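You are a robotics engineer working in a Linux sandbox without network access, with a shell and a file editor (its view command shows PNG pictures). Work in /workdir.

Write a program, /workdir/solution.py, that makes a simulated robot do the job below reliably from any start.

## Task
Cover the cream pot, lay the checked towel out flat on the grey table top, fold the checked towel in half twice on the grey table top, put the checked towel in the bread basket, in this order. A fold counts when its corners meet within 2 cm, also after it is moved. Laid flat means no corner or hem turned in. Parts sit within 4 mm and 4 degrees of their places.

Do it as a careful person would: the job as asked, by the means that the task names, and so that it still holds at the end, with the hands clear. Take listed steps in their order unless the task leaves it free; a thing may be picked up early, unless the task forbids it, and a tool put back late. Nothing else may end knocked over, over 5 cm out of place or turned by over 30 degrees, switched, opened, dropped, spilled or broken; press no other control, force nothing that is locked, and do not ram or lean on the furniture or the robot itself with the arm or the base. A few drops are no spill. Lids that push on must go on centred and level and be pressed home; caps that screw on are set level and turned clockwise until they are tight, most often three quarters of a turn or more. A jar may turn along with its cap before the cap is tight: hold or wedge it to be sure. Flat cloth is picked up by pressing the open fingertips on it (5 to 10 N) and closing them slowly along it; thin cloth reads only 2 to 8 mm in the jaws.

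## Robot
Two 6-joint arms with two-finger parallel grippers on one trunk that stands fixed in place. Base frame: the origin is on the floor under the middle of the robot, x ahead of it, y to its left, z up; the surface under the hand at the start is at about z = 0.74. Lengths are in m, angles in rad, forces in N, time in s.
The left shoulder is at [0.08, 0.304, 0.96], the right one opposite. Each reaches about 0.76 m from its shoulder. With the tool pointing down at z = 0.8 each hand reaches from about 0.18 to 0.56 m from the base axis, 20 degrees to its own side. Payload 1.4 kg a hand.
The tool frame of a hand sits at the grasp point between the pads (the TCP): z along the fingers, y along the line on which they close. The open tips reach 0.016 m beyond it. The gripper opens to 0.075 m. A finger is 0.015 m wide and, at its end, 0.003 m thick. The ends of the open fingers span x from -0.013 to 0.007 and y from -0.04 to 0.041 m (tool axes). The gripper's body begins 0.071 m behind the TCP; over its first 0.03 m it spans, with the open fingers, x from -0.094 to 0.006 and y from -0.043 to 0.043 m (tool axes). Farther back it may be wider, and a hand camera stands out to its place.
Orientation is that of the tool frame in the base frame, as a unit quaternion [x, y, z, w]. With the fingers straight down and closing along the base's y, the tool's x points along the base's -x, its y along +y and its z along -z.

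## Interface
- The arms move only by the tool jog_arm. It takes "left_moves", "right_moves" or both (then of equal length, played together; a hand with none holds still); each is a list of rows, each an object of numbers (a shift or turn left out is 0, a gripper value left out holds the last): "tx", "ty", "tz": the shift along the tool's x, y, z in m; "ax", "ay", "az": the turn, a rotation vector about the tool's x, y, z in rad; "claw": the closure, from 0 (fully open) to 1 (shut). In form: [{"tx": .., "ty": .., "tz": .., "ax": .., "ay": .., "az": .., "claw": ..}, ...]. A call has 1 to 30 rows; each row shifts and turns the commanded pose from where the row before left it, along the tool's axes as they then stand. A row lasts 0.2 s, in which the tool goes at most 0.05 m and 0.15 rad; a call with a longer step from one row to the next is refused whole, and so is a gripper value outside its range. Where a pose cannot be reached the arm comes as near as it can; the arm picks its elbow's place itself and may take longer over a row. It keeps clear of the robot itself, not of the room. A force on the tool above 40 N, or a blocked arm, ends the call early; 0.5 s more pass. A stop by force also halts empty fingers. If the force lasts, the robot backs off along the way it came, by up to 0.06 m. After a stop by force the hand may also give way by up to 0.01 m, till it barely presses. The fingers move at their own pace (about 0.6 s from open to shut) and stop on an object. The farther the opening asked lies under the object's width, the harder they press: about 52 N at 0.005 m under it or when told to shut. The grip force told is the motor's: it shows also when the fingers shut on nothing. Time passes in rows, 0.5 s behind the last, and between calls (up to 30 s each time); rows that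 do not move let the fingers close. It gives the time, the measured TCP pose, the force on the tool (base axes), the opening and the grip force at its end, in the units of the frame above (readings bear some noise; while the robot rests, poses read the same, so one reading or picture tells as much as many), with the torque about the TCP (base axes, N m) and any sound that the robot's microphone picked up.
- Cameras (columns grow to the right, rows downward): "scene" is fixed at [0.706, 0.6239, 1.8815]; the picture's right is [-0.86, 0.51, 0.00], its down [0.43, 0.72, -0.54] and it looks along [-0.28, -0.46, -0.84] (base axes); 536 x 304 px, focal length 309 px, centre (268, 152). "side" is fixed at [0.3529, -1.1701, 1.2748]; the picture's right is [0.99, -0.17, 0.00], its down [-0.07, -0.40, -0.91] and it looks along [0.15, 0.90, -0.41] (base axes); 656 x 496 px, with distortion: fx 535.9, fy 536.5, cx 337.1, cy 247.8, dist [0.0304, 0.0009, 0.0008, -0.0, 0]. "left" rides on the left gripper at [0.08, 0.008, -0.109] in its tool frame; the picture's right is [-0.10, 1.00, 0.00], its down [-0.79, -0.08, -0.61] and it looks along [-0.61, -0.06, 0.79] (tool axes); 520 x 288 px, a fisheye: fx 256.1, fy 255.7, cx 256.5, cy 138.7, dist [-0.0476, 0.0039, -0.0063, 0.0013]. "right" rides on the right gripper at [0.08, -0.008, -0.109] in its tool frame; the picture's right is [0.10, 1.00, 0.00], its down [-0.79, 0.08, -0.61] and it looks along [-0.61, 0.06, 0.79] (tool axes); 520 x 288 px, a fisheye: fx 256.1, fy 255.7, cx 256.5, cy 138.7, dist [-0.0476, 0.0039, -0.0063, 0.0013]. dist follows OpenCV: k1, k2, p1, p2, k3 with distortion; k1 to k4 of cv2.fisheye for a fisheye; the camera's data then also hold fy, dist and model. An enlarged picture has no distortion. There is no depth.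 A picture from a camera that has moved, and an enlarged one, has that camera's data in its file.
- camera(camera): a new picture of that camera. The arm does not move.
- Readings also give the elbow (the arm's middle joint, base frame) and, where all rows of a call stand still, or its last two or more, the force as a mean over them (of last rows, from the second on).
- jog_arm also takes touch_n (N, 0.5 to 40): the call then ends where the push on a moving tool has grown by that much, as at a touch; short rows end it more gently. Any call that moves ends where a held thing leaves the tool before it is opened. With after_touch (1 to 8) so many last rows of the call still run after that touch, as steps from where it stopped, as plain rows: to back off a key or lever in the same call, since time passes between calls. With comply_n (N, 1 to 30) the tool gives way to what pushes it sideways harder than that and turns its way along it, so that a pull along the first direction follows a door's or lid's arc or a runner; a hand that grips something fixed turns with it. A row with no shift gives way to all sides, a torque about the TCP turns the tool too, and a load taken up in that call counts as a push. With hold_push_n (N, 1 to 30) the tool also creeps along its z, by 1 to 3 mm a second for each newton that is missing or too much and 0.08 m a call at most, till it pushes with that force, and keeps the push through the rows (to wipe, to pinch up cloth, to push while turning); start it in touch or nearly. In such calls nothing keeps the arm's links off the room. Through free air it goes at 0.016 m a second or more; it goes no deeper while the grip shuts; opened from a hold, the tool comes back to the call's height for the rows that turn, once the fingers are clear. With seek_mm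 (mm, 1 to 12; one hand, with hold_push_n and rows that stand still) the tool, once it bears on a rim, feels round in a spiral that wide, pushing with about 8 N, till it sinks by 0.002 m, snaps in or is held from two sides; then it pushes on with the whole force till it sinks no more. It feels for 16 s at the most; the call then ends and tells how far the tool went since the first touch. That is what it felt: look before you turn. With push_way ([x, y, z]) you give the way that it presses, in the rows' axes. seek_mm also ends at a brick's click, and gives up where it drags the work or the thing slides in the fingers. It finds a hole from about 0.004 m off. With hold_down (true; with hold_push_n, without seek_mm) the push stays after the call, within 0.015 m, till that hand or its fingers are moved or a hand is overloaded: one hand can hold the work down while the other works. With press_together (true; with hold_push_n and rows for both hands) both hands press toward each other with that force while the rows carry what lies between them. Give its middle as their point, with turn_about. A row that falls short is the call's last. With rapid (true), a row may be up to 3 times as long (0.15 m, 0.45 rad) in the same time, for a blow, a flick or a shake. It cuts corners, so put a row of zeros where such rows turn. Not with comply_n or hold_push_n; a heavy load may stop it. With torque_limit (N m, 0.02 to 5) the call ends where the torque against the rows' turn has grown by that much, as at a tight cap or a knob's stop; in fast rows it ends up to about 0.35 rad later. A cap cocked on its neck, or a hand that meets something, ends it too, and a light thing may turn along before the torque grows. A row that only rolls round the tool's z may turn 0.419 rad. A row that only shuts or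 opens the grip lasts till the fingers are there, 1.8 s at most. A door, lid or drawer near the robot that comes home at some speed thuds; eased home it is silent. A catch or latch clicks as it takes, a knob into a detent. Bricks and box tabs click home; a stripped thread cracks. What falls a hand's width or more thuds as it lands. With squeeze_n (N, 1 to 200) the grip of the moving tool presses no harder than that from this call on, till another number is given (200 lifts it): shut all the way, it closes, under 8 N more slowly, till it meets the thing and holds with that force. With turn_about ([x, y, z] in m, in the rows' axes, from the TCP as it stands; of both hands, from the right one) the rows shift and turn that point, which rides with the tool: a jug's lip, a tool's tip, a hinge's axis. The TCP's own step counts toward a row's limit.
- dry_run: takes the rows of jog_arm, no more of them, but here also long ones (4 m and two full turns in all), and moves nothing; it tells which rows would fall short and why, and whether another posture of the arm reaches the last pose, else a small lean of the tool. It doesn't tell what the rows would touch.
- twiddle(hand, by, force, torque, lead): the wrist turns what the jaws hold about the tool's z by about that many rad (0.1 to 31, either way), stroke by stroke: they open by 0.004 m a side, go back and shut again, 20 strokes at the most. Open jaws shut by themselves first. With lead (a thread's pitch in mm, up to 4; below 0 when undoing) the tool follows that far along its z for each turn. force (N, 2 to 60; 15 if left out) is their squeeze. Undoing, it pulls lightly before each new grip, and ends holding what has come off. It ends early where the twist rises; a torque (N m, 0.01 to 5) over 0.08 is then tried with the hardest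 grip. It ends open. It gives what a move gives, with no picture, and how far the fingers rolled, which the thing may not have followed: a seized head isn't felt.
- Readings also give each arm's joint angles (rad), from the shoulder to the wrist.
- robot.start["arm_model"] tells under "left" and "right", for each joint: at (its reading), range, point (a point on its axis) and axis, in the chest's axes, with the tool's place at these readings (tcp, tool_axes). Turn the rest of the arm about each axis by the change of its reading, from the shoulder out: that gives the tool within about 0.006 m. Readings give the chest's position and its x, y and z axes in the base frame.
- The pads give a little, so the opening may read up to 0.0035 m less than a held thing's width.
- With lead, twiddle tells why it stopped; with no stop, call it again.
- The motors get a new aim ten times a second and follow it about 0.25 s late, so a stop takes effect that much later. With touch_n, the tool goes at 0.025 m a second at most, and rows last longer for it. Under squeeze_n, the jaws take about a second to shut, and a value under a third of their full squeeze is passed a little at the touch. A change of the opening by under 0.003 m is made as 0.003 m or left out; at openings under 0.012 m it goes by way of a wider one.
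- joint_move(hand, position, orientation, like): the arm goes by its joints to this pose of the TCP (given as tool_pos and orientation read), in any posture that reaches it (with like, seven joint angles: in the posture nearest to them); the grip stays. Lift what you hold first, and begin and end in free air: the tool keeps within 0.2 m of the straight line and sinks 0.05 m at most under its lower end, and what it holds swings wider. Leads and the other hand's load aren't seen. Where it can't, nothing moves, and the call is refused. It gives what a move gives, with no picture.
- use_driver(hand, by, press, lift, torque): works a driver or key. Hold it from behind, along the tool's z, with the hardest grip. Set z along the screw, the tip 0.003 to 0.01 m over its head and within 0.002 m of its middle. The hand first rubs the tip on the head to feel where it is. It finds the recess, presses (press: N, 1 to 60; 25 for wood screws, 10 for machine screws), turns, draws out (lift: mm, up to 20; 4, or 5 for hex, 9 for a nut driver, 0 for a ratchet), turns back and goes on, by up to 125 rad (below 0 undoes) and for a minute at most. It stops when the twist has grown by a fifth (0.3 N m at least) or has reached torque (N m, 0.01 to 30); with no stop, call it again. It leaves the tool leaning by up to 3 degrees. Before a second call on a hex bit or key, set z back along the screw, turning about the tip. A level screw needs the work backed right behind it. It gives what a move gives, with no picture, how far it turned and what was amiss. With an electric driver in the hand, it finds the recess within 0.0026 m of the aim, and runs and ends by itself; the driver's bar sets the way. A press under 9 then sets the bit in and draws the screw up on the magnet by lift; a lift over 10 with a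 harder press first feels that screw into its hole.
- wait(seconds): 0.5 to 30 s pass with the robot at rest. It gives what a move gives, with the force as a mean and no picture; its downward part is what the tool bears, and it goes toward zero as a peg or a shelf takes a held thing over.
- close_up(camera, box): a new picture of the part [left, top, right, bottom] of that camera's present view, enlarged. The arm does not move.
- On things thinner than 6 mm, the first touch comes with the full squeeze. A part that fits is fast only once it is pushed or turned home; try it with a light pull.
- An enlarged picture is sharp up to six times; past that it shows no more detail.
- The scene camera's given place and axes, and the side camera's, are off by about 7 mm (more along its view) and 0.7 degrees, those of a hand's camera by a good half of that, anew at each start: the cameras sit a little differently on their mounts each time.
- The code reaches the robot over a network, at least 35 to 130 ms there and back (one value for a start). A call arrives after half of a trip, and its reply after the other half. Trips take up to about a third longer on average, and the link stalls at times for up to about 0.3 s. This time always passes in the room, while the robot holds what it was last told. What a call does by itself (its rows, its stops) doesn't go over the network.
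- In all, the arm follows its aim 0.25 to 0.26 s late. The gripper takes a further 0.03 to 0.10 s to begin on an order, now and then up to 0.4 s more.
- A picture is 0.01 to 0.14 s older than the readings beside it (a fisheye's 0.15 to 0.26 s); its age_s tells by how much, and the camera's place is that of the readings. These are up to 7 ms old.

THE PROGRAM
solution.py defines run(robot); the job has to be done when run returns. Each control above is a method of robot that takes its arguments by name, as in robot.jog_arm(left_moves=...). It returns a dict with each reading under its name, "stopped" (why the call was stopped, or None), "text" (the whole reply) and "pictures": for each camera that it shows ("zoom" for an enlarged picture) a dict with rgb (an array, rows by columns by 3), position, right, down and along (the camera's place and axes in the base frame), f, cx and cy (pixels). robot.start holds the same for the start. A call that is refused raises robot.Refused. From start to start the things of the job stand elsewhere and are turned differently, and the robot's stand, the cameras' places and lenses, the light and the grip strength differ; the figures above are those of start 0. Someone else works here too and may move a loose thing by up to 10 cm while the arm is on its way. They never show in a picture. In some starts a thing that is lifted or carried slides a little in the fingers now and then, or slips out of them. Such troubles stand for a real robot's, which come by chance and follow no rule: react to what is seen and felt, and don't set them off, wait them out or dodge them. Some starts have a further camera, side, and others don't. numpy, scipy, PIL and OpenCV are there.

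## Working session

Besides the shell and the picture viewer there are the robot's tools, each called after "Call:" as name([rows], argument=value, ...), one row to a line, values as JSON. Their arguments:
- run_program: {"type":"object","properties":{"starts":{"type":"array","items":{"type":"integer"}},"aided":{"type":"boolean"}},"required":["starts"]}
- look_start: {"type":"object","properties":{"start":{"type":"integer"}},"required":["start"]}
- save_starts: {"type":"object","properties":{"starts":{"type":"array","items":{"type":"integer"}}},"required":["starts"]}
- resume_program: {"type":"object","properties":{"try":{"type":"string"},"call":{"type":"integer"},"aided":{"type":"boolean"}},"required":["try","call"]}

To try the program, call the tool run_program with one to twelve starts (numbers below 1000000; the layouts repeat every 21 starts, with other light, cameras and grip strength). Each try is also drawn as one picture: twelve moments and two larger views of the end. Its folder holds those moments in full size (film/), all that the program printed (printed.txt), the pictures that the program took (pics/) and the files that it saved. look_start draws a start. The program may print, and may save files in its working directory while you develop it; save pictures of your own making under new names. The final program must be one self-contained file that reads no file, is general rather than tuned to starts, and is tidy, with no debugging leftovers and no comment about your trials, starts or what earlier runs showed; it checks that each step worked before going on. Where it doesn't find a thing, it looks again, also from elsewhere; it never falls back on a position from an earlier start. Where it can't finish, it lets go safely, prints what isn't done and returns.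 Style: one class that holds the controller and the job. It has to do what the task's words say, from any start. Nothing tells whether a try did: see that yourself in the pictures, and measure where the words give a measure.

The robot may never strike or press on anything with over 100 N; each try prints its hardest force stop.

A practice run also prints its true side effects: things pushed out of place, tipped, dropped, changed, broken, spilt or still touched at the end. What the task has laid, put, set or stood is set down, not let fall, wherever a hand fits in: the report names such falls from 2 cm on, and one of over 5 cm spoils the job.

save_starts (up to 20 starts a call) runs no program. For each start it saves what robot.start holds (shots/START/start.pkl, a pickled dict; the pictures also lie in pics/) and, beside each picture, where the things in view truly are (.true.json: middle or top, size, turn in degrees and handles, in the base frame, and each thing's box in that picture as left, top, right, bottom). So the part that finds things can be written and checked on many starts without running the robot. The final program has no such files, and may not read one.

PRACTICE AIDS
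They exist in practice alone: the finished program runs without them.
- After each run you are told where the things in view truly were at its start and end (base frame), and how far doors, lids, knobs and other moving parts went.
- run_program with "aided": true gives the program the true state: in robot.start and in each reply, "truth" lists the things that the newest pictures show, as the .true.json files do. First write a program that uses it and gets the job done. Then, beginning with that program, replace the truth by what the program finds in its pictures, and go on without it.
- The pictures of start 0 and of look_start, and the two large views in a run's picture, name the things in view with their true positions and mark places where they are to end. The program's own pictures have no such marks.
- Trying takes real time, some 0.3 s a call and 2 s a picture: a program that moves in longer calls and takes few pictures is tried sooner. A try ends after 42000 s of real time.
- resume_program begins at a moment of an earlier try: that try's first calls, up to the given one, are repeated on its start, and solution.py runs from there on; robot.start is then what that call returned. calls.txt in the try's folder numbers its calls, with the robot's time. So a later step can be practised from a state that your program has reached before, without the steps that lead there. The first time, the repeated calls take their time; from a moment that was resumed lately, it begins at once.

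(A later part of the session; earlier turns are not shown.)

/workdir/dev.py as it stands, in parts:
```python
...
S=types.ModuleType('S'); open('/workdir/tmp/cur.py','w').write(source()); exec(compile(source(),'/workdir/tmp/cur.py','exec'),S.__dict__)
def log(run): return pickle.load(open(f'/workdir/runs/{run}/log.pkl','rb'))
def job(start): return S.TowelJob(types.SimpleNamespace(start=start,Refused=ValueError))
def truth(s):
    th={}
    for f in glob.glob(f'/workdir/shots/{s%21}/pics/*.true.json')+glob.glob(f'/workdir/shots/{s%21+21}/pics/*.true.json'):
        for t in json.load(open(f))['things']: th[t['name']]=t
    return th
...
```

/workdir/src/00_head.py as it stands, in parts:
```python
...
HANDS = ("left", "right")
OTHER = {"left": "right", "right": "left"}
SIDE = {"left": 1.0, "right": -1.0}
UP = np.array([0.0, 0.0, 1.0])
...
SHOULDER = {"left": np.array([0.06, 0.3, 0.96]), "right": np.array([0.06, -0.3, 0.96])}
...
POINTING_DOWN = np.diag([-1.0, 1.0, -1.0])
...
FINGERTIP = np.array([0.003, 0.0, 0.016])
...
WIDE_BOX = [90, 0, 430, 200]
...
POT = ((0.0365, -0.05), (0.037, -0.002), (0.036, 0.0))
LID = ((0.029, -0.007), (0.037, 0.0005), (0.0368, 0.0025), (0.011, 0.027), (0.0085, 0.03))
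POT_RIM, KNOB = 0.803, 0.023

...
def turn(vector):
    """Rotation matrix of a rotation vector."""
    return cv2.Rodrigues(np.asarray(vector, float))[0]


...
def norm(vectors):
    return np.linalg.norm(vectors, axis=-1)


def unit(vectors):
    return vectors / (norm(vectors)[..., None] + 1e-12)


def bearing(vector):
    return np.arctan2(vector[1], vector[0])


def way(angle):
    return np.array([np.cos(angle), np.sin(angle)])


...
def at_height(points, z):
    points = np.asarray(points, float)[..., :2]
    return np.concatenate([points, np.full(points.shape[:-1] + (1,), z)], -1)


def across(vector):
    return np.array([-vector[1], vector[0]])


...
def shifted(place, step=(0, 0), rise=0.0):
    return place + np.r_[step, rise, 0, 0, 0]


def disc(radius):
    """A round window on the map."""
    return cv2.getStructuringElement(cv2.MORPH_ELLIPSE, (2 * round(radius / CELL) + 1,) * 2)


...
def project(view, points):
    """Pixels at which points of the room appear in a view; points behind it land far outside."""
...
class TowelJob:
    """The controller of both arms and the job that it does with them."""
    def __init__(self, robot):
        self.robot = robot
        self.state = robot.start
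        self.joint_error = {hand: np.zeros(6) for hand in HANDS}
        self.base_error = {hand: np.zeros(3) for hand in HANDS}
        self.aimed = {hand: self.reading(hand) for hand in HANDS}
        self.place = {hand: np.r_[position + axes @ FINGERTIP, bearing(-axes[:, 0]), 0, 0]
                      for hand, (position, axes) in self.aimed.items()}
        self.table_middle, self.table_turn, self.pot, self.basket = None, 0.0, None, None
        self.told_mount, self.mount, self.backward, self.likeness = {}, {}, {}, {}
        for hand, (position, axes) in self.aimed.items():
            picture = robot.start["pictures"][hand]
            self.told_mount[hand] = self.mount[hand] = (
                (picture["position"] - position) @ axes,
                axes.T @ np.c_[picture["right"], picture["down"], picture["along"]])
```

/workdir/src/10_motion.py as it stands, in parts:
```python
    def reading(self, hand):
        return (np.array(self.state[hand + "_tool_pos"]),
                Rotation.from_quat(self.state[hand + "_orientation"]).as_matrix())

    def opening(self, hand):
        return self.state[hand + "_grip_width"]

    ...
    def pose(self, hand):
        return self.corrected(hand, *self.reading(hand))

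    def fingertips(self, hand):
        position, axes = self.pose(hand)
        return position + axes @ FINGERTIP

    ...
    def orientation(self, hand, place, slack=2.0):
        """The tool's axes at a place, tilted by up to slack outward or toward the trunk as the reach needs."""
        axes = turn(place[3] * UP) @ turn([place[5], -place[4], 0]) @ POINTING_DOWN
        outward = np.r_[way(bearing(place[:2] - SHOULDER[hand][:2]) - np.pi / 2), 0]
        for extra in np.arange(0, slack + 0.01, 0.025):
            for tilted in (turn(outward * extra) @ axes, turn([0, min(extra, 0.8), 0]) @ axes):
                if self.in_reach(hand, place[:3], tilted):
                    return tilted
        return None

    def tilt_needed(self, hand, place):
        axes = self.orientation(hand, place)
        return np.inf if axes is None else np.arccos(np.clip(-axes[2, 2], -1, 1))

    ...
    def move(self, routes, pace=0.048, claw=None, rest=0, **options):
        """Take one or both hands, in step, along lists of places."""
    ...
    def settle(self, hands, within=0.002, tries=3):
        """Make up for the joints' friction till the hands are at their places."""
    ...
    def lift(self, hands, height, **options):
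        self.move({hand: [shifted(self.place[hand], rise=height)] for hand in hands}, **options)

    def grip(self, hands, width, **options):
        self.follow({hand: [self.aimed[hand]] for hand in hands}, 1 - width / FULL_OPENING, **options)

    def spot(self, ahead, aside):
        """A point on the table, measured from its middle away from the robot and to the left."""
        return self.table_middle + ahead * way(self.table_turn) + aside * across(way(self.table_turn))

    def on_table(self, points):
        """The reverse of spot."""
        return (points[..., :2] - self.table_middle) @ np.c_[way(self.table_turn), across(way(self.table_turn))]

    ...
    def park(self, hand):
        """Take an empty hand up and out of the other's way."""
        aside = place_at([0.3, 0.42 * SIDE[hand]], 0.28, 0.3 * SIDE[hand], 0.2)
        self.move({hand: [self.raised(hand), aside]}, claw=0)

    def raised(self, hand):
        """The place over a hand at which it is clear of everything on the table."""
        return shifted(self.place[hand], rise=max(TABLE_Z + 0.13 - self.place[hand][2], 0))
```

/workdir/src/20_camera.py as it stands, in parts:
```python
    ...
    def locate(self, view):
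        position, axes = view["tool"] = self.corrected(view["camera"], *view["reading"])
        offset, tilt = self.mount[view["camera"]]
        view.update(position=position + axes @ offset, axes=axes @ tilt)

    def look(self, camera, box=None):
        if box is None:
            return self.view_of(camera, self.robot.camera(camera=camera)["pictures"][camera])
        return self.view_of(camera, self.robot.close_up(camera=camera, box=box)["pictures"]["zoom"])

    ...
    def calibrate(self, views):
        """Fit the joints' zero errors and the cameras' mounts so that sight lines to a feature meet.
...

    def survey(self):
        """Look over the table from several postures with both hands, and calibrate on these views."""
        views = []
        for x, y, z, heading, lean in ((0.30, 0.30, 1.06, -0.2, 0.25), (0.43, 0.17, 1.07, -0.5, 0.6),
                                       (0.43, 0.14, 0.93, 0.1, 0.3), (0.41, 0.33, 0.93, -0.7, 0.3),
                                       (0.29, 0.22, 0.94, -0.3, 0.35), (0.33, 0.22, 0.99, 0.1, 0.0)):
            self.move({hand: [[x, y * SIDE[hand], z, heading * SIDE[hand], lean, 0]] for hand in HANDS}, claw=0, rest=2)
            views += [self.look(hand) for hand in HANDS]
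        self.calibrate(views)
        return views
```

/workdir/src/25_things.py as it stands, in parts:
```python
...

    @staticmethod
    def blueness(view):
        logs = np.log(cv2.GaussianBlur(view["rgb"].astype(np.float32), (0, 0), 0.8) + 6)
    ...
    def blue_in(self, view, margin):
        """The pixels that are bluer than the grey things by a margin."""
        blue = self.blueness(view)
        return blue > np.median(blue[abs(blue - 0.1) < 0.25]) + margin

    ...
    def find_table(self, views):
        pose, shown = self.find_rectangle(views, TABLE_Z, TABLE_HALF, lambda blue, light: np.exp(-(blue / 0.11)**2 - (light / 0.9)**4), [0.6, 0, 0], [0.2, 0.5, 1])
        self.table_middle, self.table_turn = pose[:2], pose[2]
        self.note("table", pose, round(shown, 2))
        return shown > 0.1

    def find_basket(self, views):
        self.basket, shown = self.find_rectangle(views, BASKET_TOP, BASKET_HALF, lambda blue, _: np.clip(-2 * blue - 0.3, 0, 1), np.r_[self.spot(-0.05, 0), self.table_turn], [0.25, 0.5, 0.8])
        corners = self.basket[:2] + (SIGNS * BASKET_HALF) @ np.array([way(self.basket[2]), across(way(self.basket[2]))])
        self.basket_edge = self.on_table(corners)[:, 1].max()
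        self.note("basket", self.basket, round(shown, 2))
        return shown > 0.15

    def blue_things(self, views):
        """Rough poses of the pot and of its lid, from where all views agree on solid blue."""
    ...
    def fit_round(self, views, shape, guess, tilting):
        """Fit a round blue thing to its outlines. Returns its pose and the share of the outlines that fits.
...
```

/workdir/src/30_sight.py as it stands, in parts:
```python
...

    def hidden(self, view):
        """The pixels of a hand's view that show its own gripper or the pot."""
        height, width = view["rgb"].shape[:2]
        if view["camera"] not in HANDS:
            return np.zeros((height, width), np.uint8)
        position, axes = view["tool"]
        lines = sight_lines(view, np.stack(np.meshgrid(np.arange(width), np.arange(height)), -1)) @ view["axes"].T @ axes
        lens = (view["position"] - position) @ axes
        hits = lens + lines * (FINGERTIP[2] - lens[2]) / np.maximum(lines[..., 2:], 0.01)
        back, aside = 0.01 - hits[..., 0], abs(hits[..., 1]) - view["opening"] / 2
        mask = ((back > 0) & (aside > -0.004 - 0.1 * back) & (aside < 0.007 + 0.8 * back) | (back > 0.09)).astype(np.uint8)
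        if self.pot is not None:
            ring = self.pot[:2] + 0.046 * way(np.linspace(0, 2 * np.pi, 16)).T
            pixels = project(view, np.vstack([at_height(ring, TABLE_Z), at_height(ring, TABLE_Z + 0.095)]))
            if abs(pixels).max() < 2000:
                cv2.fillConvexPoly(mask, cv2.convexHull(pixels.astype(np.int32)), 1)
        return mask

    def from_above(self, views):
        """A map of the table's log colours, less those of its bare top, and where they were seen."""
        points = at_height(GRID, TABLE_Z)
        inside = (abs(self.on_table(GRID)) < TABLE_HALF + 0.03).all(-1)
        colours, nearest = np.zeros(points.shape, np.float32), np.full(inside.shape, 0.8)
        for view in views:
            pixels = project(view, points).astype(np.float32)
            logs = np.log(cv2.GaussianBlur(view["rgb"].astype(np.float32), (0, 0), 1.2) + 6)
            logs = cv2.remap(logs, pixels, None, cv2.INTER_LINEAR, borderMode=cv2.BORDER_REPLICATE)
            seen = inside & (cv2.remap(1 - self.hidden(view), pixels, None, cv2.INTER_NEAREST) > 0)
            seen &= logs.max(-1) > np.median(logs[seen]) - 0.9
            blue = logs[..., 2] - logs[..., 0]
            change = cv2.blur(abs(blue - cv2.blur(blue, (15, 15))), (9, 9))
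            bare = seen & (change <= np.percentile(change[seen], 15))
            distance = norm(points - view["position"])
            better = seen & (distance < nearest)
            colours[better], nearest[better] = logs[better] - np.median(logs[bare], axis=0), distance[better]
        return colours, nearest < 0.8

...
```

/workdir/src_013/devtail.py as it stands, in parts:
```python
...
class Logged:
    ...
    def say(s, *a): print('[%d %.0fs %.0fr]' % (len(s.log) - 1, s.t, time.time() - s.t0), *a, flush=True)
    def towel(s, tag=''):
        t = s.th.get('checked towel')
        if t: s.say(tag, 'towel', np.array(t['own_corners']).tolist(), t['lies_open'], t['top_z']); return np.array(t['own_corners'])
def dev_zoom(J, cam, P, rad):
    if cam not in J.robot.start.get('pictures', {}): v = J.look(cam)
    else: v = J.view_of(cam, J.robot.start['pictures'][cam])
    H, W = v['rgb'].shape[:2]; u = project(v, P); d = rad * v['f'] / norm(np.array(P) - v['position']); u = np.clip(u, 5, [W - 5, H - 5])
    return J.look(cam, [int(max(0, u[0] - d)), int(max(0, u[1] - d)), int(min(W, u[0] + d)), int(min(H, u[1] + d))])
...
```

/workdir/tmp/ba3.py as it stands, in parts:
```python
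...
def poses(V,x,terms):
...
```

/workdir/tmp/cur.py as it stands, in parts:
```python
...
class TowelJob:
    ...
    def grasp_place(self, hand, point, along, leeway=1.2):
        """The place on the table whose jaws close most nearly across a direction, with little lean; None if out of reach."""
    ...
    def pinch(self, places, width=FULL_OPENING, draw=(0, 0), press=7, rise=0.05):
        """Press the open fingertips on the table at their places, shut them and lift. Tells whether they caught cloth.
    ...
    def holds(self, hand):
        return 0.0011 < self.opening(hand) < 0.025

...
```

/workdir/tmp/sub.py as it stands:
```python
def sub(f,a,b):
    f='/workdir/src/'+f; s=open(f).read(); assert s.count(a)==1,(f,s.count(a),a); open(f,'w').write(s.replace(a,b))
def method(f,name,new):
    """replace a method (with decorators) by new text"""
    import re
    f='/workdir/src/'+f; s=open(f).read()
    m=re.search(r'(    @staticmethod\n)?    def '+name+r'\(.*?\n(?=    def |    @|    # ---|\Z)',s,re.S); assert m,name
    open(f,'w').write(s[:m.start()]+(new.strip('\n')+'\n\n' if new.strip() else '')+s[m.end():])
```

View /workdir/tmp/m.png

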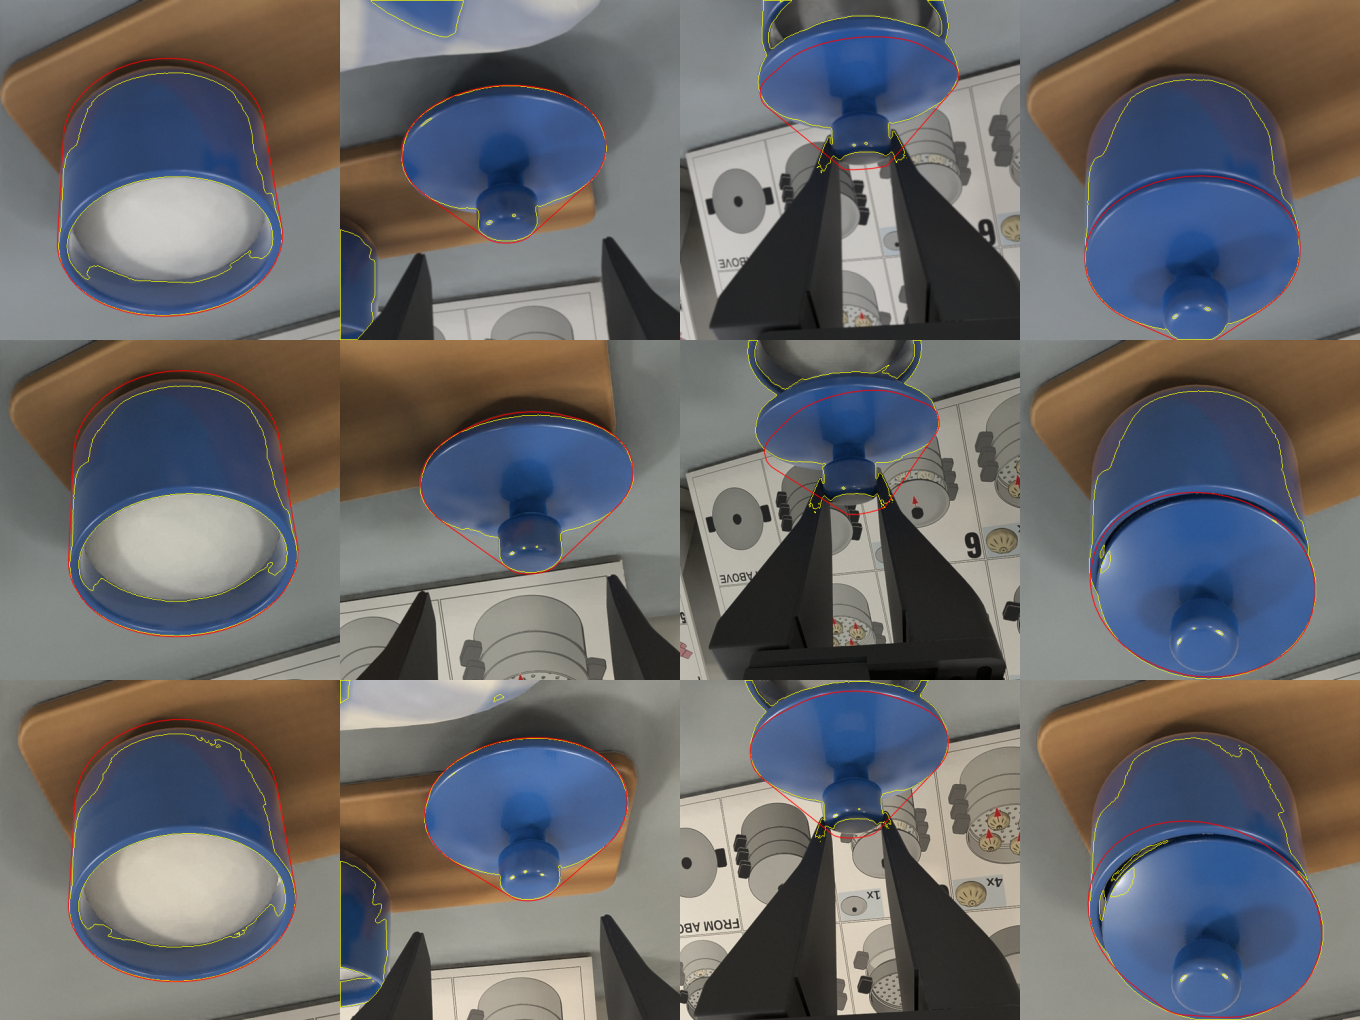

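```bash
cd /workdir; cat > src/35_lid.py <<'EOF'
    # ------------------------------------------------------------------ covering the pot

    def inspect_pot(self, hand):
        """Look at the pot and its lid from three sides and measure their poses."""
        views, middle = [], (self.pot + self.lid)[:3] / 2
        for swing in (-0.5, 0.5, 0):
            self.regard(hand, middle, 0.1, swing)
            views.append(self.look(hand, WIDE_BOX))
        pot, lid = self.blue_things(views)
        if pot is None:
            return False
        apart = norm(pot[:2] - lid[:2]) > 0.05
        if apart:
            (pot, pot_fits), (lid, lid_fits) = self.fit_round(views, POT, pot, 0.001), self.fit_round(views, LID, lid, 0.2)
        else:
            lid, lid_fits = self.fit_round(views, LID_ON_POT, lid, 0.2)
            pot, pot_fits = self.pot if norm(self.pot[:2] - lid[:2]) < 0.02 else np.r_[lid[:2], POT_RIM, 0, 0], 1
        self.note("inspected", pot, lid, round(pot_fits, 2), round(lid_fits, 2))
        if min(pot_fits, lid_fits) > 0.6 and (apart or lid[2] > POT_RIM - 0.015):
            self.pot, self.lid = pot, lid
            return True
        return False

    def covered(self):
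        return norm(self.lid[:3] - self.pot[:3]) < 0.02 and abs(self.lid[2] - self.pot[2]) < 0.005 and norm(self.lid[3:]) < 0.07

    def knob_place(self, hand, lid, lean):
        """The place at which the pads close on the knob, with the fingers leaning by so much against the lid's axis."""
        heading = bearing(lid[:2] - SHOULDER[hand][:2])
        place = np.r_[lid[:3] + turn([*lid[3:], 0]) @ (KNOB * UP), heading, lean - lid[3:] @ across(way(heading)), lid[3:] @ way(heading)]
        place[:3] += axes_at(place) @ [0.004, 0, 0.01]
        return place

    def take_lid(self, hand):
        """Grip the lid by its knob and lift it clear."""
        over_pot = self.pot + [0, 0, 0.03, 0, 0]
        lean = min(np.arange(0.2, 1.01, 0.05), key=lambda lean: lean + sum(
            weight * (self.orientation(hand, self.knob_place(hand, pose, lean - 0.05), 0) is None) for pose, weight in ((self.lid, 4), (over_pot, 2))))
        for back in (0.04, 0):
            place = self.knob_place(hand, self.lid, lean)
            place[:3] -= back * axes_at(place)[:, 2]
            self.move({hand: [shifted(place, rise=0.03), place] if back else [place]}, pace=0.025 if back else 0.012, claw=0.3)
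            self.settle([hand], 0.0015)
            if back:
                self.lid, fits = self.fit_round([self.look_at(hand, self.lid, 0.07)], LID if self.lid[2] < POT_RIM - 0.015 else LID_ON_POT, self.lid, 0.1)
                self.note("lid near", self.lid, round(fits, 2), round(lean, 2))
                if fits < 0.6:
                    raise RuntimeError("the lid is not where it was")
        self.grip([hand], 0)
        self.note("lid grip", self.opening(hand), self.fingertips(hand) - place[:3])
        position, axes = self.pose(hand)
        knob = (self.lid[:3] - position) @ axes
        self.lift([hand], 0.03, pace=0.015)
        if not 0.016 < self.opening(hand) < 0.025:
            raise RuntimeError("the jaws do not hold the knob")
        return lean, knob

    def set_lid(self, hand, lean, held, bias):
        """Hold the lid level beside the pot, measure both in one look, swing it over and ease it down.

        held is the lid's place in the tool's axes.
        """
        def place_for(point):
            place = np.r_[point, bearing(point - SHOULDER[hand]), lean, cant]
            axes = self.orientation(hand, place)
            place[:3] += (axes_at(place) if axes is None else axes) @ (FINGERTIP - held)
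            return place

        cant, outward = 0.0, self.pot[:3] - SHOULDER[hand]
        swing = 0.095 / norm(outward[:2]) * (1 if across(outward) @ (self.lid - self.pot)[:2] > -0.02 else -1)
        beside = SHOULDER[hand] + turn(swing * UP) @ outward + 0.024 * UP
        for _ in range(3):
            place = place_for(beside)
            self.move({hand: [shifted(self.place[hand], rise=max(place[2] - self.place[hand][2], 0)), shifted(place, rise=0.012), place]}, pace=0.03, rest=2)
            position, axes = self.pose(hand)
            lid, fits = self.fit_round([self.look_at(hand, beside, 0.06)], LID, np.r_[position + axes @ held, 0, 0], 0.2)
            self.note("lid held", lid, round(fits, 2), (lid[:3] - position) @ axes - held)
            if fits < 0.5 or self.opening(hand) < 0.01:
                raise RuntimeError("the lid has slipped")
            held = (lid[:3] - position) @ axes
            lean, cant = lean + lid[3:] @ across(way(place[3])), cant - lid[3:] @ way(place[3])
            if norm(lid[3:]) < 0.06:
                break
        pot, fits = self.fit_round([self.look_at(hand, self.pot, 0.07)], POT, self.pot, 0.001)
        self.note("pot near", pot, round(fits, 2))
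        if fits < 0.6:
            raise RuntimeError("the pot is not where it was")
        self.pot = pot
        seat = place_for(pot[:3] + np.r_[bias, 0])
        self.move({hand: [shifted(seat, rise=0.028), shifted(seat, rise=0.016)]}, pace=0.02)
        self.settle([hand], 0.001)
        for rise in (0.012, 0.009, 0.006, 0.003, 0, -0.003):
            self.place[hand] = shifted(seat, rise=rise)
            self.settle([hand], 0, 1)
            self.note("lid down", (self.fingertips(hand) - seat[:3]) * 1000)
        self.lid = pot.copy()

    def cover_pot(self):
        hand = min(HANDS, key=lambda hand: norm(self.lid[:3] - SHOULDER[hand]))
        self.park(OTHER[hand])
        bias = np.zeros(2)
        for _ in range(7):
            if not self.inspect_pot(hand):
                self.search_pot(hand)
                continue
            if self.covered():
                return self.park(hand)
            if norm(self.lid[:2] - self.pot[:2]) < 0.03:
                # A lid that catches on the rim has to go toward its low side.
                bias = bias / 2 - 0.002 * unit(across(self.lid[3:]))
            try:
                self.set_lid(hand, *self.take_lid(hand), bias)
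            except RuntimeError as setback:
                self.note("TROUBLE lid", setback)
                if self.holds(hand):
                    self.move({hand: [shifted(self.knob_place(hand, self.lid, self.place[hand][4]), rise=rise) for rise in (0.04, 0.002)]}, pace=0.02)
            self.grip([hand], 0.05)
            back = -0.04 * axes_at(self.place[hand])[:, 2]
            self.move({hand: [shifted(self.place[hand], back[:2], back[2])]}, pace=0.02)
        raise RuntimeError("the lid does not sit on the pot")

    def search_pot(self, hand):
        """Look for the pot and its lid from higher up and all round where they were."""
        views = [self.look("scene")]
        for swing in (-0.7, 0, 0.7):
            self.regard(hand, self.pot[:3], 0.2, swing)
            views.append(self.look(hand))
        pot, lid = self.blue_things(views)
        if pot is not None:
            self.pot, self.lid = pot, lid

EOF
cat > tmp/ed.py <<'EOF'
import sys; sys.path.insert(0,'tmp')
from sub import *
sub('00_head.py','POT_RIM, KNOB =','LID_ON_POT = POT[:1] + LID[1:]\nPOT_RIM, KNOB =')
sub('00_head.py','def disc(radius):','''def axes_at(place):
    return turn(place[3] * UP) @ turn([place[5], -place[4], 0]) @ POINTING_DOWN


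def disc(radius):''')
sub('10_motion.py','axes = turn(place[3] * UP) @ turn([place[5], -place[4], 0]) @ POINTING_DOWN','axes = axes_at(place)')
s=open('src/00_head.py').read()
print('self.table_middle, self.table_turn, self.pot' in s)
f='00_head.py' if 'self.table_middle, self.table_turn, self.pot' in s else '10_motion.py'
sub(f,'        self.table_middle, self.table_turn, self.pot, self.basket = None, 0.0, None, None\n','        self.table_middle, self.table_turn, self.centre = None, 0.0, 0.0\n        self.pot = self.lid = self.basket = self.basket_edge = None\n')
sub('10_motion.py','''        if self.pot is not None:
            heights''','''        if self.pot is not None and self.covered():
            heights''')
sub('30_sight.py','''        if self.pot is not None:
            ring''','''        if self.pot is not None and for_cloth:
            ring''')
sub('30_sight.py','def hidden(self, view):','def hidden(self, view, for_cloth=False):')
sub('30_sight.py','''show its own gripper or the pot."""''','''show its own gripper or, when looking for cloth, the pot."""''')
sub('30_sight.py','1 - self.hidden(view), pixels, None, cv2.INTER_NEAREST) > 0)\n            seen &=','1 - self.hidden(view, True), pixels, None, cv2.INTER_NEAREST) > 0)\n            seen &=')
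sub('25_things.py','''        return blue > np.median(blue[abs(blue - 0.1) < 0.25]) + margin''','''        lit = view["rgb"][..., 2] > 0.42 * np.median(view["rgb"][..., 2][abs(blue - 0.1) < 0.25])
        return lit & (blue > np.median(blue[abs(blue - 0.1) < 0.25]) + margin)''')
sub('20_camera.py','''    @staticmethod
    def gripper_in''','''    def look_at(self, hand, point, radius):
        """A hand's enlarged picture of what lies within a radius of a point."""
        view = dict(self.robot.start["pictures"][hand], camera=hand, reading=self.reading(hand))
        self.locate(view)
        size = np.array(view["rgb"].shape[1::-1])
        middle, half = np.clip(project(view, point[:3]), 0, size), radius * view["f"] / norm(point[:3] - view["position"])
        return self.look(hand, np.clip([middle - half, middle + half], 0, size).astype(int).ravel().tolist())

    def regard(self, hand, point, height, swing=0.0):
        """Hold a hand at some height over a point and a little short of it, so that its camera sees it well."""
        heading = bearing(point[:2] - SHOULDER[hand][:2]) + swing
        self.move({hand: [self.raised(hand), np.r_[point[:2] - 0.9 * height * way(heading), point[2] + height, heading, 0.1, 0]]}, claw=0, rest=2)

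    @staticmethod
    def gripper_in''')
method('20_camera.py','survey','''
    def survey(self):
        """Look over the table from several postures with both hands, calibrate on these views and find the things."""
        views = []
        for rise in (0, 0.04, 0.08):
            for x, y, z, heading, lean in ((0.33, 0.3, 1.03, 1.2, 0), (0.3, 0.3, 1.06, -0.2, 0.25), (0.43, 0.17, 1.07, -0.5, 0.6),
                                           (0.43, 0.14, 0.93, 0.1, 0.3), (0.41, 0.33, 0.93, -0.7, 0.3), (0.29, 0.22, 0.94, -0.3, 0.35),
                                           (0.33, 0.22, 0.99, 0.1, 0), (0.35, 0.24, 1.02, -1.4, 0)):
                self.move({hand: [[x, (y + rise) * SIDE[hand], z + rise / 2, heading * SIDE[hand], lean, 0]] for hand in HANDS}, claw=0, rest=2)
                views += [self.look(hand) for hand in HANDS]
            agreeing = self.calibrate(views[-32:])
            self.note("calibrated", agreeing)
            shown = views[-16:] + [self.look("scene")]
            self.pot, self.lid = self.blue_things(views[-16:])
            if agreeing > 150 and self.find_table(shown) and self.find_basket(shown) and self.pot is not None:
                self.centre = np.clip(self.on_table(np.array([0.4, 0.0]))[1], 0.26, 0.345)
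                return
        raise RuntimeError("the table, the basket or the pot is not to be seen")
''')
EOF
python3 tmp/ed.py
cat > tmp/base.py <<'EOF'
LAYOUTS={0: [0.564, 0.436, 0.345, -0.363], 1: [0.595, 0.196, 0.45, -0.518], 2: [0.734, 0.29, 0.483, -0.496], 3: [0.275, 0.726, 0.716, 0.027], 4: [0.647, 0.035, 0.401, -0.687], 5: [0.607, 0.198, 0.441, -0.519], 6: [0.656, 0.304, 0.441, -0.395], 7: [0.681, 0.192, 0.45, -0.525], 8: [0.641, 0.042, 0.395, -0.688], 9: [0.695, 0.303, 0.41, -0.423], 10: [0.6, 0.283, 0.445, -0.453], 11: [0.622, 0.21, 0.439, -0.56], 12: [0.605, 0.341, 0.373, -0.436], 13: [0.579, 0.261, 0.391, -0.447], 14: [0.693, 0.396, 0.41, -0.324], 15: [0.497, 0.336, 0.304, -0.402], 16: [0.645, 0.432, 0.44, -0.322], 17: [0.695, 0.179, 0.441, -0.586], 18: [0.593, 0.278, 0.345, -0.514], 19: [0.643, 0.276, 0.379, -0.512], 20: [0.655, 0.297, 0.413, -0.448]}
def layout(R):
    k=np.array(R.th['sour cream lid']['centre'][:2]+R.th['basket']['top'][:2]); return min(LAYOUTS,key=lambda s:norm(k-LAYOUTS[s]))
def setup(R):
    J=TowelJob(R)
    def note(*a):
        R.say(*a); th=R.th
        if a[0]=='table' and 'grey table top' in th: T=th['grey table top']; R.say('  ERR',(a[1]-np.r_[T['top'][:2],np.radians(T['yaw']+90)])*[1000,1000,57.3])
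        if a[0]=='basket' and 'basket' in th: T=th['basket']; R.say('  ERR',(a[1]-np.r_[T['top'][:2],np.radians(T['yaw']+90)])*[1000,1000,57.3])
        if a[0] in('inspected','lid held') and 'sour cream lid' in th: R.say('  TRUE',th['sour cream pot']['centre'],th['sour cream lid']['centre'],th['sour cream lid']['tilt'])
        if a[0] in('hanging','laid','TROUBLE','shot','shot2'):
            P=at_height(J.spot(-0.17,J.centre),0.8) if a[0]!='shot2' else np.mean(fresh(J,R),0)
            dev_zoom(J,'side' if a[0] in('shot2','hanging') and 'side' in R.start['pictures'] else 'scene',P,0.4 if a[0]!='shot2' else 0.27); R.towel()
        if a[0]=='setting':
            for h in a[1:]: R.say(h,J.fingertips(h))
    J.note=note
    return J
def gaps(R,tag,pairs):
    C=R.towel(); R.say('GAP',tag,[((C[a]-C[b])*1000).round().tolist() for a,b in pairs])
def fresh(J,R):
    if not any(t['name']=='checked towel' for t in R.log[-1][2].get('truth',[])): J.look('scene')
    return np.array(R.th['checked towel']['own_corners'])
EOF
cat > tmp/e5.py <<'EOF'
def experiment(R):
    J=setup(R); J.survey(); J.cover_pot(); R.say('COVERED')
    places={h:J.grasp_place(h,J.spot(-0.2,0.05+0.15*SIDE[h]),across(way(0)),0.15) for h in HANDS}
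    R.say(places); R.say(J.pinch(places)); R.say(R.log[-2][2]['text'][:900])
EOF
./build.sh tmp/base.py tmp/e5.py
cat > tmp/k3.py <<'EOF'
import sys; sys.path.insert(0,'.')
from dev import *
L=log('009_start6')
for s in range(21):
    J=job(L[0][2]); th=truth(s); J.follow=lambda *a,**k:None; J.settle=lambda *a,**k:None; J.opening=lambda h:.02; out=[]; J.note=lambda *a:out.append(a); J.look=lambda *a:None
    J.pose=lambda h:(lambda A:(J.place[h][:3]-A@S.FINGERTIP,A))(J.orientation(h,J.place[h])); J.fit_round=lambda v,sh,g,t:(g,1)
    J.pot=np.r_[th['sour cream pot']['centre'][:2],.803,0,0]; bad=[]
    for t in ([0,0],[0,.25],[0,-.25],[.25,0]):
        J.lid=np.r_[np.array(th['sour cream lid']['centre'])-[0,0,.011],t]
        try:
            for sw in (-.5,.5,0): J.regard('left',(J.pot+J.lid)[:3]/2,.1,sw)
            r=J.take_lid('left'); J.set_lid('left',*r,np.zeros(2)); bad.append(round(r[0],2))
        except RuntimeError as e: bad.append(str(e))
    print(s,bad)
for x,y,z,h,l in ((0.33, 0.3, 1.03, 1.2, 0),(0.35, 0.24, 1.02, -1.4, 0)): print(J.tilt_needed('left',np.r_[x,y,z,h,l,0]))
EOF
OMP_NUM_THREADS=1 python3 tmp/k3.py | sed 's/np.float64//g'
```

```text
True
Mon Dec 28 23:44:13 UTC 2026
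0 [(0.3), (0.55), (0.2), (0.25)]
1 [(0.7), (0.7), (0.7), (0.7)]
2 [(0.95), (0.85), (0.85), (0.95)]
3 [(0.2), (0.25), (0.2), (0.2)]
4 [(0.8), (0.8), (0.8), (0.9)]
5 [(0.7), (0.7), (0.7), (0.7)]
6 [(0.6), (0.85), (0.6), (0.6)]
7 [(0.7), (1.0), (0.7), (0.8)]
8 [(0.8), (1.0), (0.8), (0.85)]
9 [(0.75), (1.0), (0.6), (0.75)]
10 [(0.6), (0.65), (0.6), (0.6)]
11 [(0.7), (0.75), (0.7), (0.7)]
12 [(0.4), (0.65), (0.4), (0.4)]
13 [(0.45), (0.55), (0.45), (0.45)]
14 [(0.75), (0.55), (0.55), (0.75)]
15 [(0.25), (0.25), (0.25), (0.25)]
16 [(0.6), (0.85), (0.55), (0.55)]
17 [(0.8), (0.7), (0.7), (0.85)]
18 [(0.35), (0.6), (0.25), (0.35)]
19 [(0.55), (0.8), (0.45), (0.55)]
20 [(0.6), (0.85), (0.6), (0.6)]
0.17500000000000016
0.1250000000000004
```

Call:
run_program(starts=[0,2,3,4,7,8,9,14,15,16,17,19], aided=true)

```text
start 0: the program ran to its end; ended at 230 s after 169 calls; force stops 0; side effects: none; picture: runs/014_start0/film.png
truly, at the start (base frame, m): sour cream lid middle [0.564, 0.436, 0.765], turned 175.0 degrees; checked towel middle [0.34, 0.402, 0.764], its own corners [[0.261, 0.333, 0.741], [0.258, 0.469, 0.741], [0.307, 0.421, 0.779], [0.361, 0.315, 0.741]], 23% lying open; grey table top top [0.485, -0.025, 0.74], turned -90.0 degrees; basket top [0.345, -0.363, 0.745], turned -99.0 degrees; sour cream pot middle [0.535, 0.28, 0.775], turned -90.0 degrees; serving board middle [0.535, 0.33, 0.744], turned -90.0 degrees; bread basket middle [0.345, -0.363, 0.762], turned -99.0 degrees
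truly, at the end (base frame, m): sour cream lid middle [0.616, 0.242, 0.759], turned 107.0 degrees; checked towel middle [0.34, 0.402, 0.764], its own corners [[0.261, 0.333, 0.741], [0.258, 0.469, 0.741], [0.307, 0.421, 0.779], [0.361, 0.315, 0.741]], 23% lying open; grey table top top [0.485, -0.025, 0.74], turned -90.0 degrees; basket top [0.345, -0.363, 0.745], turned -99.0 degrees; bread basket middle [0.345, -0.363, 0.762], turned -99.0 degrees; sour cream pot middle [0.534, 0.28, 0.775], turned -90.0 degrees; serving board middle [0.534, 0.33, 0.744], turned -90.0 degrees; steamer leaflet middle [0.764, 0.21, 0.883], turned -90.0 degrees; kefir jar lid middle [0.37, -0.682, 0.747], turned 90.0 degrees; kefir jar lid middle [0.452, -0.682, 0.747], turned 90.0 degrees
the lid does not sit on the pot")
RuntimeError: the lid does not sit on the pot

start 2: the program ran to its end; ended at 89 s after 54 calls; force stops 0; side effects: none; picture: runs/014_start2/film.png
truly, at the start (base frame, m): sour cream lid middle [0.734, 0.29, 0.764], turned -97.0 degrees; checked towel middle [0.494, 0.298, 0.765], its own corners [[0.417, 0.232, 0.741], [0.419, 0.377, 0.742], [0.475, 0.317, 0.791], [0.504, 0.199, 0.75]], 19% lying open; grey table top top [0.635, -0.175, 0.74], turned -90.0 degrees; basket top [0.483, -0.496, 0.745], turned -96.0 degrees; sour cream pot middle [0.685, 0.13, 0.775], turned -90.0 degrees; serving board middle [0.685, 0.18, 0.744], turned -90.0 degrees
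truly, at the end (base frame, m): sour cream lid middle [0.688, 0.128, 0.817], turned -105.0 degrees; checked towel middle [0.495, 0.298, 0.765], its own corners [[0.417, 0.232, 0.741], [0.419, 0.377, 0.742], [0.476, 0.317, 0.791], [0.504, 0.199, 0.749]], 20% lying open; grey table top top [0.635, -0.175, 0.74], turned -90.0 degrees; basket top [0.483, -0.496, 0.745], turned -96.0 degrees; sour cream pot middle [0.685, 0.13, 0.775], turned -90.0 degrees; serving board middle [0.685, 0.18, 0.744], turned -90.0 degrees; steamer leaflet middle [0.914, 0.06, 0.883], turned -90.0 degrees; bread basket middle [0.483, -0.496, 0.762], turned -96.0 degrees
truly, parts that move: door lever turns from 0 (shut) to 40 (open) degrees: -0 at the start, -0 to -0 on the way, -0 at the end
'stopped'] or 'out of reach'})")
RuntimeError: a move fell short (out of reach)

start 3: the program ran to its end; ended at 203 s after 140 calls; force stops 0; side effects: none; picture: runs/014_start3/film.png
truly, at the start (base frame, m): sour cream lid middle [0.275, 0.726, 0.767], turned -116.0 degrees; checked towel middle [0.174, 0.596, 0.764], its own corners [[0.129, 0.502, 0.743], [0.062, 0.618, 0.746], [0.136, 0.608, 0.777], [0.238, 0.518, 0.762]], 21% lying open; grey table top top [0.573, 0.396, 0.74], turned -45.0 degrees; basket top [0.716, 0.027, 0.745], turned -53.0 degrees; sour cream pot middle [0.392, 0.647, 0.775], turned -45.0 degrees; serving board middle [0.357, 0.682, 0.744], turned -45.0 degrees
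truly, at the end (base frame, m): sour cream lid middle [0.47, 0.693, 0.759], turned -139.0 degrees; checked towel middle [0.174, 0.597, 0.763], its own corners [[0.129, 0.502, 0.743], [0.062, 0.618, 0.746], [0.135, 0.608, 0.777], [0.238, 0.518, 0.762]], 21% lying open; grey table top top [0.573, 0.396, 0.74], turned -45.0 degrees; basket top [0.716, 0.027, 0.745], turned -53.0 degrees; sour cream pot middle [0.392, 0.647, 0.775], turned -45.0 degrees; serving board middle [0.357, 0.682, 0.744], turned -45.0 degrees; steamer leaflet middle [0.604, 0.759, 0.883], turned -45.0 degrees
the lid does not sit on the pot")
RuntimeError: the lid does not sit on the pot

start 4: the program ran to its end; ended at 207 s after 142 calls; force stops 0; side effects: none; picture: runs/014_start4/film.png
truly, at the start (base frame, m): sour cream lid middle [0.647, 0.035, 0.764], turned -70.0 degrees; checked towel middle [0.376, 0.101, 0.765], its own corners [[0.293, 0.037, 0.741], [0.307, 0.173, 0.741], [0.348, 0.123, 0.782], [0.389, -0.002, 0.744]], 19% lying open; grey table top top [0.535, -0.375, 0.74], turned -90.0 degrees; basket top [0.401, -0.687, 0.745], turned -73.0 degrees; sour cream pot middle [0.585, -0.07, 0.775], turned -90.0 degrees; serving board middle [0.585, -0.02, 0.744], turned -90.0 degrees
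truly, at the end (base frame, m): sour cream lid middle [0.588, -0.076, 0.817], turned -65.0 degrees; checked towel middle [0.385, 0.1, 0.761], its own corners [[0.295, 0.036, 0.741], [0.307, 0.173, 0.741], [0.354, 0.129, 0.781], [0.396, -0.001, 0.747]], 23% lying open; grey table top top [0.535, -0.375, 0.74], turned -90.0 degrees; basket top [0.401, -0.687, 0.745], turned -73.0 degrees; sour cream pot middle [0.585, -0.072, 0.775], turned -90.0 degrees; serving board middle [0.584, -0.021, 0.744], turned -90.0 degrees; steamer leaflet middle [0.814, -0.14, 0.883], turned -90.0 degrees; bread basket middle [0.401, -0.687, 0.762], turned -73.0 degrees
the lid does not sit on the pot")
RuntimeError: the lid does not sit on the pot

start 7: the program ran to its end; ended at 212 s after 147 calls; force stops 0; side effects: none; picture: runs/014_start7/film.png
truly, at the start (base frame, m): sour cream lid middle [0.681, 0.192, 0.767], turned -133.0 degrees; checked towel middle [0.442, 0.176, 0.763], its own corners [[0.347, 0.139, 0.741], [0.395, 0.268, 0.741], [0.433, 0.195, 0.793], [0.418, 0.067, 0.768]], 21% lying open; grey table top top [0.585, -0.225, 0.74], turned -90.0 degrees; basket top [0.45, -0.525, 0.745], turned -87.0 degrees; sour cream pot middle [0.635, 0.08, 0.775], turned -90.0 degrees
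truly, at the end (base frame, m): sour cream lid middle [0.656, 0.065, 0.822], turned -144.0 degrees; checked towel middle [0.41, 0.178, 0.759], its own corners [[0.317, 0.162, 0.741], [0.396, 0.266, 0.741], [0.406, 0.205, 0.782], [0.36, 0.068, 0.753]], 22% lying open; grey table top top [0.585, -0.225, 0.74], turned -90.0 degrees; basket top [0.45, -0.525, 0.745], turned -87.0 degrees; sour cream pot middle [0.635, 0.08, 0.775], turned -90.0 degrees; bread basket middle [0.45, -0.525, 0.762], turned -87.0 degrees; serving board middle [0.635, 0.13, 0.744], turned -90.0 degrees; steamer leaflet middle [0.864, 0.01, 0.883], turned -90.0 degrees
the lid does not sit on the pot")
RuntimeError: the lid does not sit on the pot

start 8: the program ran to its end; ended at 190 s after 136 calls; force stops 0; side effects: br towel is still touched; picture: runs/014_start8/film.png
truly, at the start (base frame, m): sour cream lid middle [0.641, 0.042, 0.765], turned 24.0 degrees; checked towel middle [0.365, 0.053, 0.764], its own corners [[0.256, 0.026, 0.741], [0.322, 0.152, 0.741], [0.36, 0.067, 0.792], [0.345, -0.033, 0.759]], 21% lying open; grey table top top [0.535, -0.375, 0.74], turned -90.0 degrees; basket top [0.395, -0.688, 0.745], turned -96.0 degrees; sour cream pot middle [0.585, -0.07, 0.775], turned -90.0 degrees; serving board middle [0.585, -0.02, 0.744], turned -90.0 degrees
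truly, at the end (base frame, m): sour cream lid middle [0.603, -0.064, 0.817], turned 42.0 degrees; checked towel middle [0.374, 0.047, 0.761], its own corners [[0.256, 0.03, 0.741], [0.321, 0.149, 0.741], [0.369, 0.067, 0.78], [0.362, -0.047, 0.77]], 25% lying open; grey table top top [0.535, -0.375, 0.74], turned -90.0 degrees; basket top [0.395, -0.688, 0.745], turned -96.0 degrees; sour cream pot middle [0.6, -0.061, 0.775], turned -86.0 degrees; serving board middle [0.594, -0.014, 0.744], turned -86.0 degrees; steamer leaflet middle [0.814, -0.14, 0.883], turned -90.0 degrees; bread basket middle [0.395, -0.688, 0.762], turned -96.0 degrees
2 (left hand): the arm was blocked; the commanded pose is now the measured one)

start 9: the program ran to its end; ended at 266 s after 193 calls; force stops 0; side effects: none; picture: runs/014_start9/film.png
truly, at the start (base frame, m): sour cream lid middle [0.695, 0.303, 0.764], turned 160.0 degrees; checked towel middle [0.399, 0.267, 0.763], its own corners [[0.3, 0.239, 0.741], [0.358, 0.357, 0.741], [0.392, 0.288, 0.792], [0.379, 0.155, 0.764]], 21% lying open; grey table top top [0.585, -0.125, 0.74], turned -90.0 degrees; basket top [0.41, -0.423, 0.745], turned -93.0 degrees; sour cream pot middle [0.635, 0.18, 0.775], turned -90.0 degrees; serving board middle [0.635, 0.23, 0.744], turned -90.0 degrees
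truly, at the end (base frame, m): sour cream lid middle [0.625, 0.187, 0.817], turned 143.0 degrees; checked towel middle [0.392, 0.255, 0.756], its own corners [[0.281, 0.25, 0.741], [0.343, 0.369, 0.741], [0.399, 0.286, 0.779], [0.383, 0.122, 0.769]], 24% lying open; grey table top top [0.585, -0.125, 0.74], turned -90.0 degrees; basket top [0.41, -0.423, 0.745], turned -93.0 degrees; sour cream pot middle [0.622, 0.189, 0.775], turned -91.0 degrees; serving board middle [0.632, 0.23, 0.744], turned -91.0 degrees; bread basket middle [0.41, -0.423, 0.762], turned -93.0 degrees; steamer leaflet middle [0.864, 0.11, 0.883], turned -90.0 degrees
the lid does not sit on the pot")
RuntimeError: the lid does not sit on the pot

start 14: the program ran to its end; ended at 276 s after 203 calls; force stops 0; side effects: br towel is still touched; picture: runs/014_start14/film.png
truly, at the start (base frame, m): sour cream lid middle [0.693, 0.396, 0.765], turned -153.0 degrees; checked towel middle [0.405, 0.43, 0.762], its own corners [[0.308, 0.393, 0.741], [0.342, 0.51, 0.741], [0.373, 0.464, 0.777], [0.413, 0.333, 0.741]], 27% lying open; grey table top top [0.585, -0.025, 0.74], turned -90.0 degrees; basket top [0.41, -0.324, 0.745], turned -92.0 degrees; bread basket middle [0.41, -0.324, 0.762], turned -92.0 degrees; sour cream pot middle [0.635, 0.28, 0.775], turned -90.0 degrees
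truly, at the end (base frame, m): sour cream lid middle [0.635, 0.28, 0.817], turned -159.0 degrees; checked towel middle [0.392, 0.424, 0.758], its own corners [[0.3, 0.414, 0.741], [0.342, 0.51, 0.741], [0.373, 0.466, 0.775], [0.368, 0.317, 0.741]], 28% lying open; grey table top top [0.585, -0.025, 0.74], turned -90.0 degrees; basket top [0.41, -0.324, 0.745], turned -92.0 degrees; sour cream pot middle [0.633, 0.282, 0.775], turned -88.0 degrees; serving board middle [0.632, 0.329, 0.744], turned -90.0 degrees; steamer leaflet middle [0.864, 0.21, 0.883], turned -90.0 degrees; bread basket middle [0.41, -0.324, 0.762], turned -92.0 degrees; kefir jar lid middle [0.47, -0.682, 0.747], turned 90.0 degrees
the lid does not sit on the pot")
RuntimeError: the lid does not sit on the pot

start 15: the program ran to its end; ended at 182 s after 117 calls; force stops 0; side effects: none; picture: runs/014_start15/film.png
truly, at the start (base frame, m): sour cream lid middle [0.497, 0.336, 0.765], turned 163.0 degrees; checked towel middle [0.305, 0.372, 0.763], its own corners [[0.214, 0.316, 0.741], [0.216, 0.463, 0.753], [0.29, 0.398, 0.779], [0.321, 0.267, 0.778]], 21% lying open; grey table top top [0.485, -0.125, 0.74], turned -90.0 degrees; basket top [0.304, -0.402, 0.745], turned -90.0 degrees; sour cream pot middle [0.535, 0.18, 0.775], turned -90.0 degrees; serving board middle [0.535, 0.23, 0.744], turned -90.0 degrees
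truly, at the end (base frame, m): sour cream lid middle [0.497, 0.336, 0.765], turned 163.0 degrees; checked towel middle [0.305, 0.372, 0.763], its own corners [[0.214, 0.316, 0.741], [0.216, 0.463, 0.753], [0.29, 0.398, 0.779], [0.321, 0.267, 0.778]], 21% lying open; grey table top top [0.485, -0.125, 0.74], turned -90.0 degrees; basket top [0.304, -0.402, 0.745], turned -90.0 degrees; bread basket middle [0.304, -0.402, 0.762], turned -90.0 degrees; sour cream pot middle [0.535, 0.18, 0.775], turned -90.0 degrees; serving board middle [0.535, 0.23, 0.744], turned -90.0 degrees; steamer leaflet middle [0.764, 0.11, 0.883], turned -90.0 degrees
the lid does not sit on the pot")
RuntimeError: the lid does not sit on the pot

start 16: the program ran to its end; ended at 187 s after 134 calls; force stops 0; side effects: br towel is still touched; picture: runs/014_start16/film.png
truly, at the start (base frame, m): sour cream lid middle [0.645, 0.432, 0.765], turned -166.0 degrees; checked towel middle [0.445, 0.362, 0.764], its own corners [[0.348, 0.319, 0.741], [0.383, 0.454, 0.741], [0.459, 0.396, 0.792], [0.467, 0.262, 0.772]], 21% lying open; grey table top top [0.585, -0.025, 0.74], turned -90.0 degrees; basket top [0.44, -0.322, 0.745], turned -110.0 degrees; sour cream pot middle [0.635, 0.28, 0.775], turned -90.0 degrees; serving board middle [0.635, 0.33, 0.744], turned -90.0 degrees
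truly, at the end (base frame, m): sour cream lid middle [0.639, 0.279, 0.817], turned 176.0 degrees; checked towel middle [0.426, 0.366, 0.76], its own corners [[0.32, 0.347, 0.741], [0.384, 0.451, 0.741], [0.457, 0.397, 0.779], [0.437, 0.25, 0.757]], 24% lying open; grey table top top [0.585, -0.025, 0.74], turned -90.0 degrees; basket top [0.44, -0.322, 0.745], turned -110.0 degrees; sour cream pot middle [0.635, 0.28, 0.775], turned -90.0 degrees; serving board middle [0.635, 0.33, 0.744], turned -90.0 degrees; steamer leaflet middle [0.864, 0.21, 0.883], turned -90.0 degrees; bread basket middle [0.44, -0.322, 0.762], turned -110.0 degrees; kefir jar lid middle [0.47, -0.682, 0.747], turned 90.0 degrees
'stopped'] or 'out of reach'})")
RuntimeError: a move fell short (out of reach)

start 17: the program ran to its end; ended at 278 s after 201 calls; force stops 0; side effects: none; picture: runs/014_start17/film.png
truly, at the start (base frame, m): sour cream lid middle [0.695, 0.179, 0.764], turned -11.0 degrees; checked towel middle [0.459, 0.22, 0.766], its own corners [[0.377, 0.162, 0.741], [0.391, 0.302, 0.741], [0.451, 0.236, 0.799], [0.473, 0.118, 0.763]], 19% lying open; grey table top top [0.585, -0.225, 0.74], turned -90.0 degrees; basket top [0.441, -0.586, 0.745], turned -103.0 degrees; sour cream pot middle [0.635, 0.08, 0.775], turned -90.0 degrees; serving board middle [0.635, 0.13, 0.744], turned -90.0 degrees
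truly, at the end (base frame, m): sour cream lid middle [0.633, 0.103, 0.814], turned -15.0 degrees; checked towel middle [0.421, 0.232, 0.758], its own corners [[0.316, 0.243, 0.741], [0.393, 0.306, 0.742], [0.427, 0.245, 0.786], [0.413, 0.111, 0.741]], 25% lying open; grey table top top [0.585, -0.225, 0.74], turned -90.0 degrees; basket top [0.441, -0.586, 0.745], turned -103.0 degrees; sour cream pot middle [0.635, 0.103, 0.775], turned -88.0 degrees; serving board middle [0.629, 0.145, 0.744], turned -84.0 degrees; steamer leaflet middle [0.864, 0.01, 0.883], turned -90.0 degrees; bread basket middle [0.441, -0.586, 0.762], turned -103.0 degrees
the lid does not sit on the pot")
RuntimeError: the lid does not sit on the pot

start 19: the program ran to its end; ended at 314 s after 253 calls; force stops 0; side effects: none; picture: runs/014_start19/film.png
truly, at the start (base frame, m): sour cream lid middle [0.643, 0.276, 0.764], turned 166.0 degrees; checked towel middle [0.368, 0.281, 0.764], its own corners [[0.287, 0.219, 0.742], [0.299, 0.348, 0.741], [0.341, 0.303, 0.793], [0.409, 0.178, 0.759]], 20% lying open; grey table top top [0.535, -0.175, 0.74], turned -90.0 degrees; basket top [0.379, -0.512, 0.745], turned -89.0 degrees; sour cream pot middle [0.585, 0.13, 0.775], turned -90.0 degrees; serving board middle [0.585, 0.18, 0.744], turned -90.0 degrees
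truly, at the end (base frame, m): sour cream lid middle [0.58, 0.132, 0.814], turned 155.0 degrees; checked towel middle [0.365, 0.283, 0.762], its own corners [[0.277, 0.229, 0.741], [0.298, 0.35, 0.741], [0.341, 0.31, 0.78], [0.388, 0.181, 0.755]], 21% lying open; grey table top top [0.535, -0.175, 0.74], turned -90.0 degrees; basket top [0.379, -0.512, 0.745], turned -89.0 degrees; sour cream pot middle [0.579, 0.13, 0.775], turned -92.0 degrees; serving board middle [0.582, 0.179, 0.744], turned -91.0 degrees; steamer leaflet middle [0.814, 0.06, 0.883], turned -90.0 degrees; bread basket middle [0.379, -0.512, 0.762], turned -89.0 degrees
the lid does not sit on the pot")
RuntimeError: the lid does not sit on the pot
```

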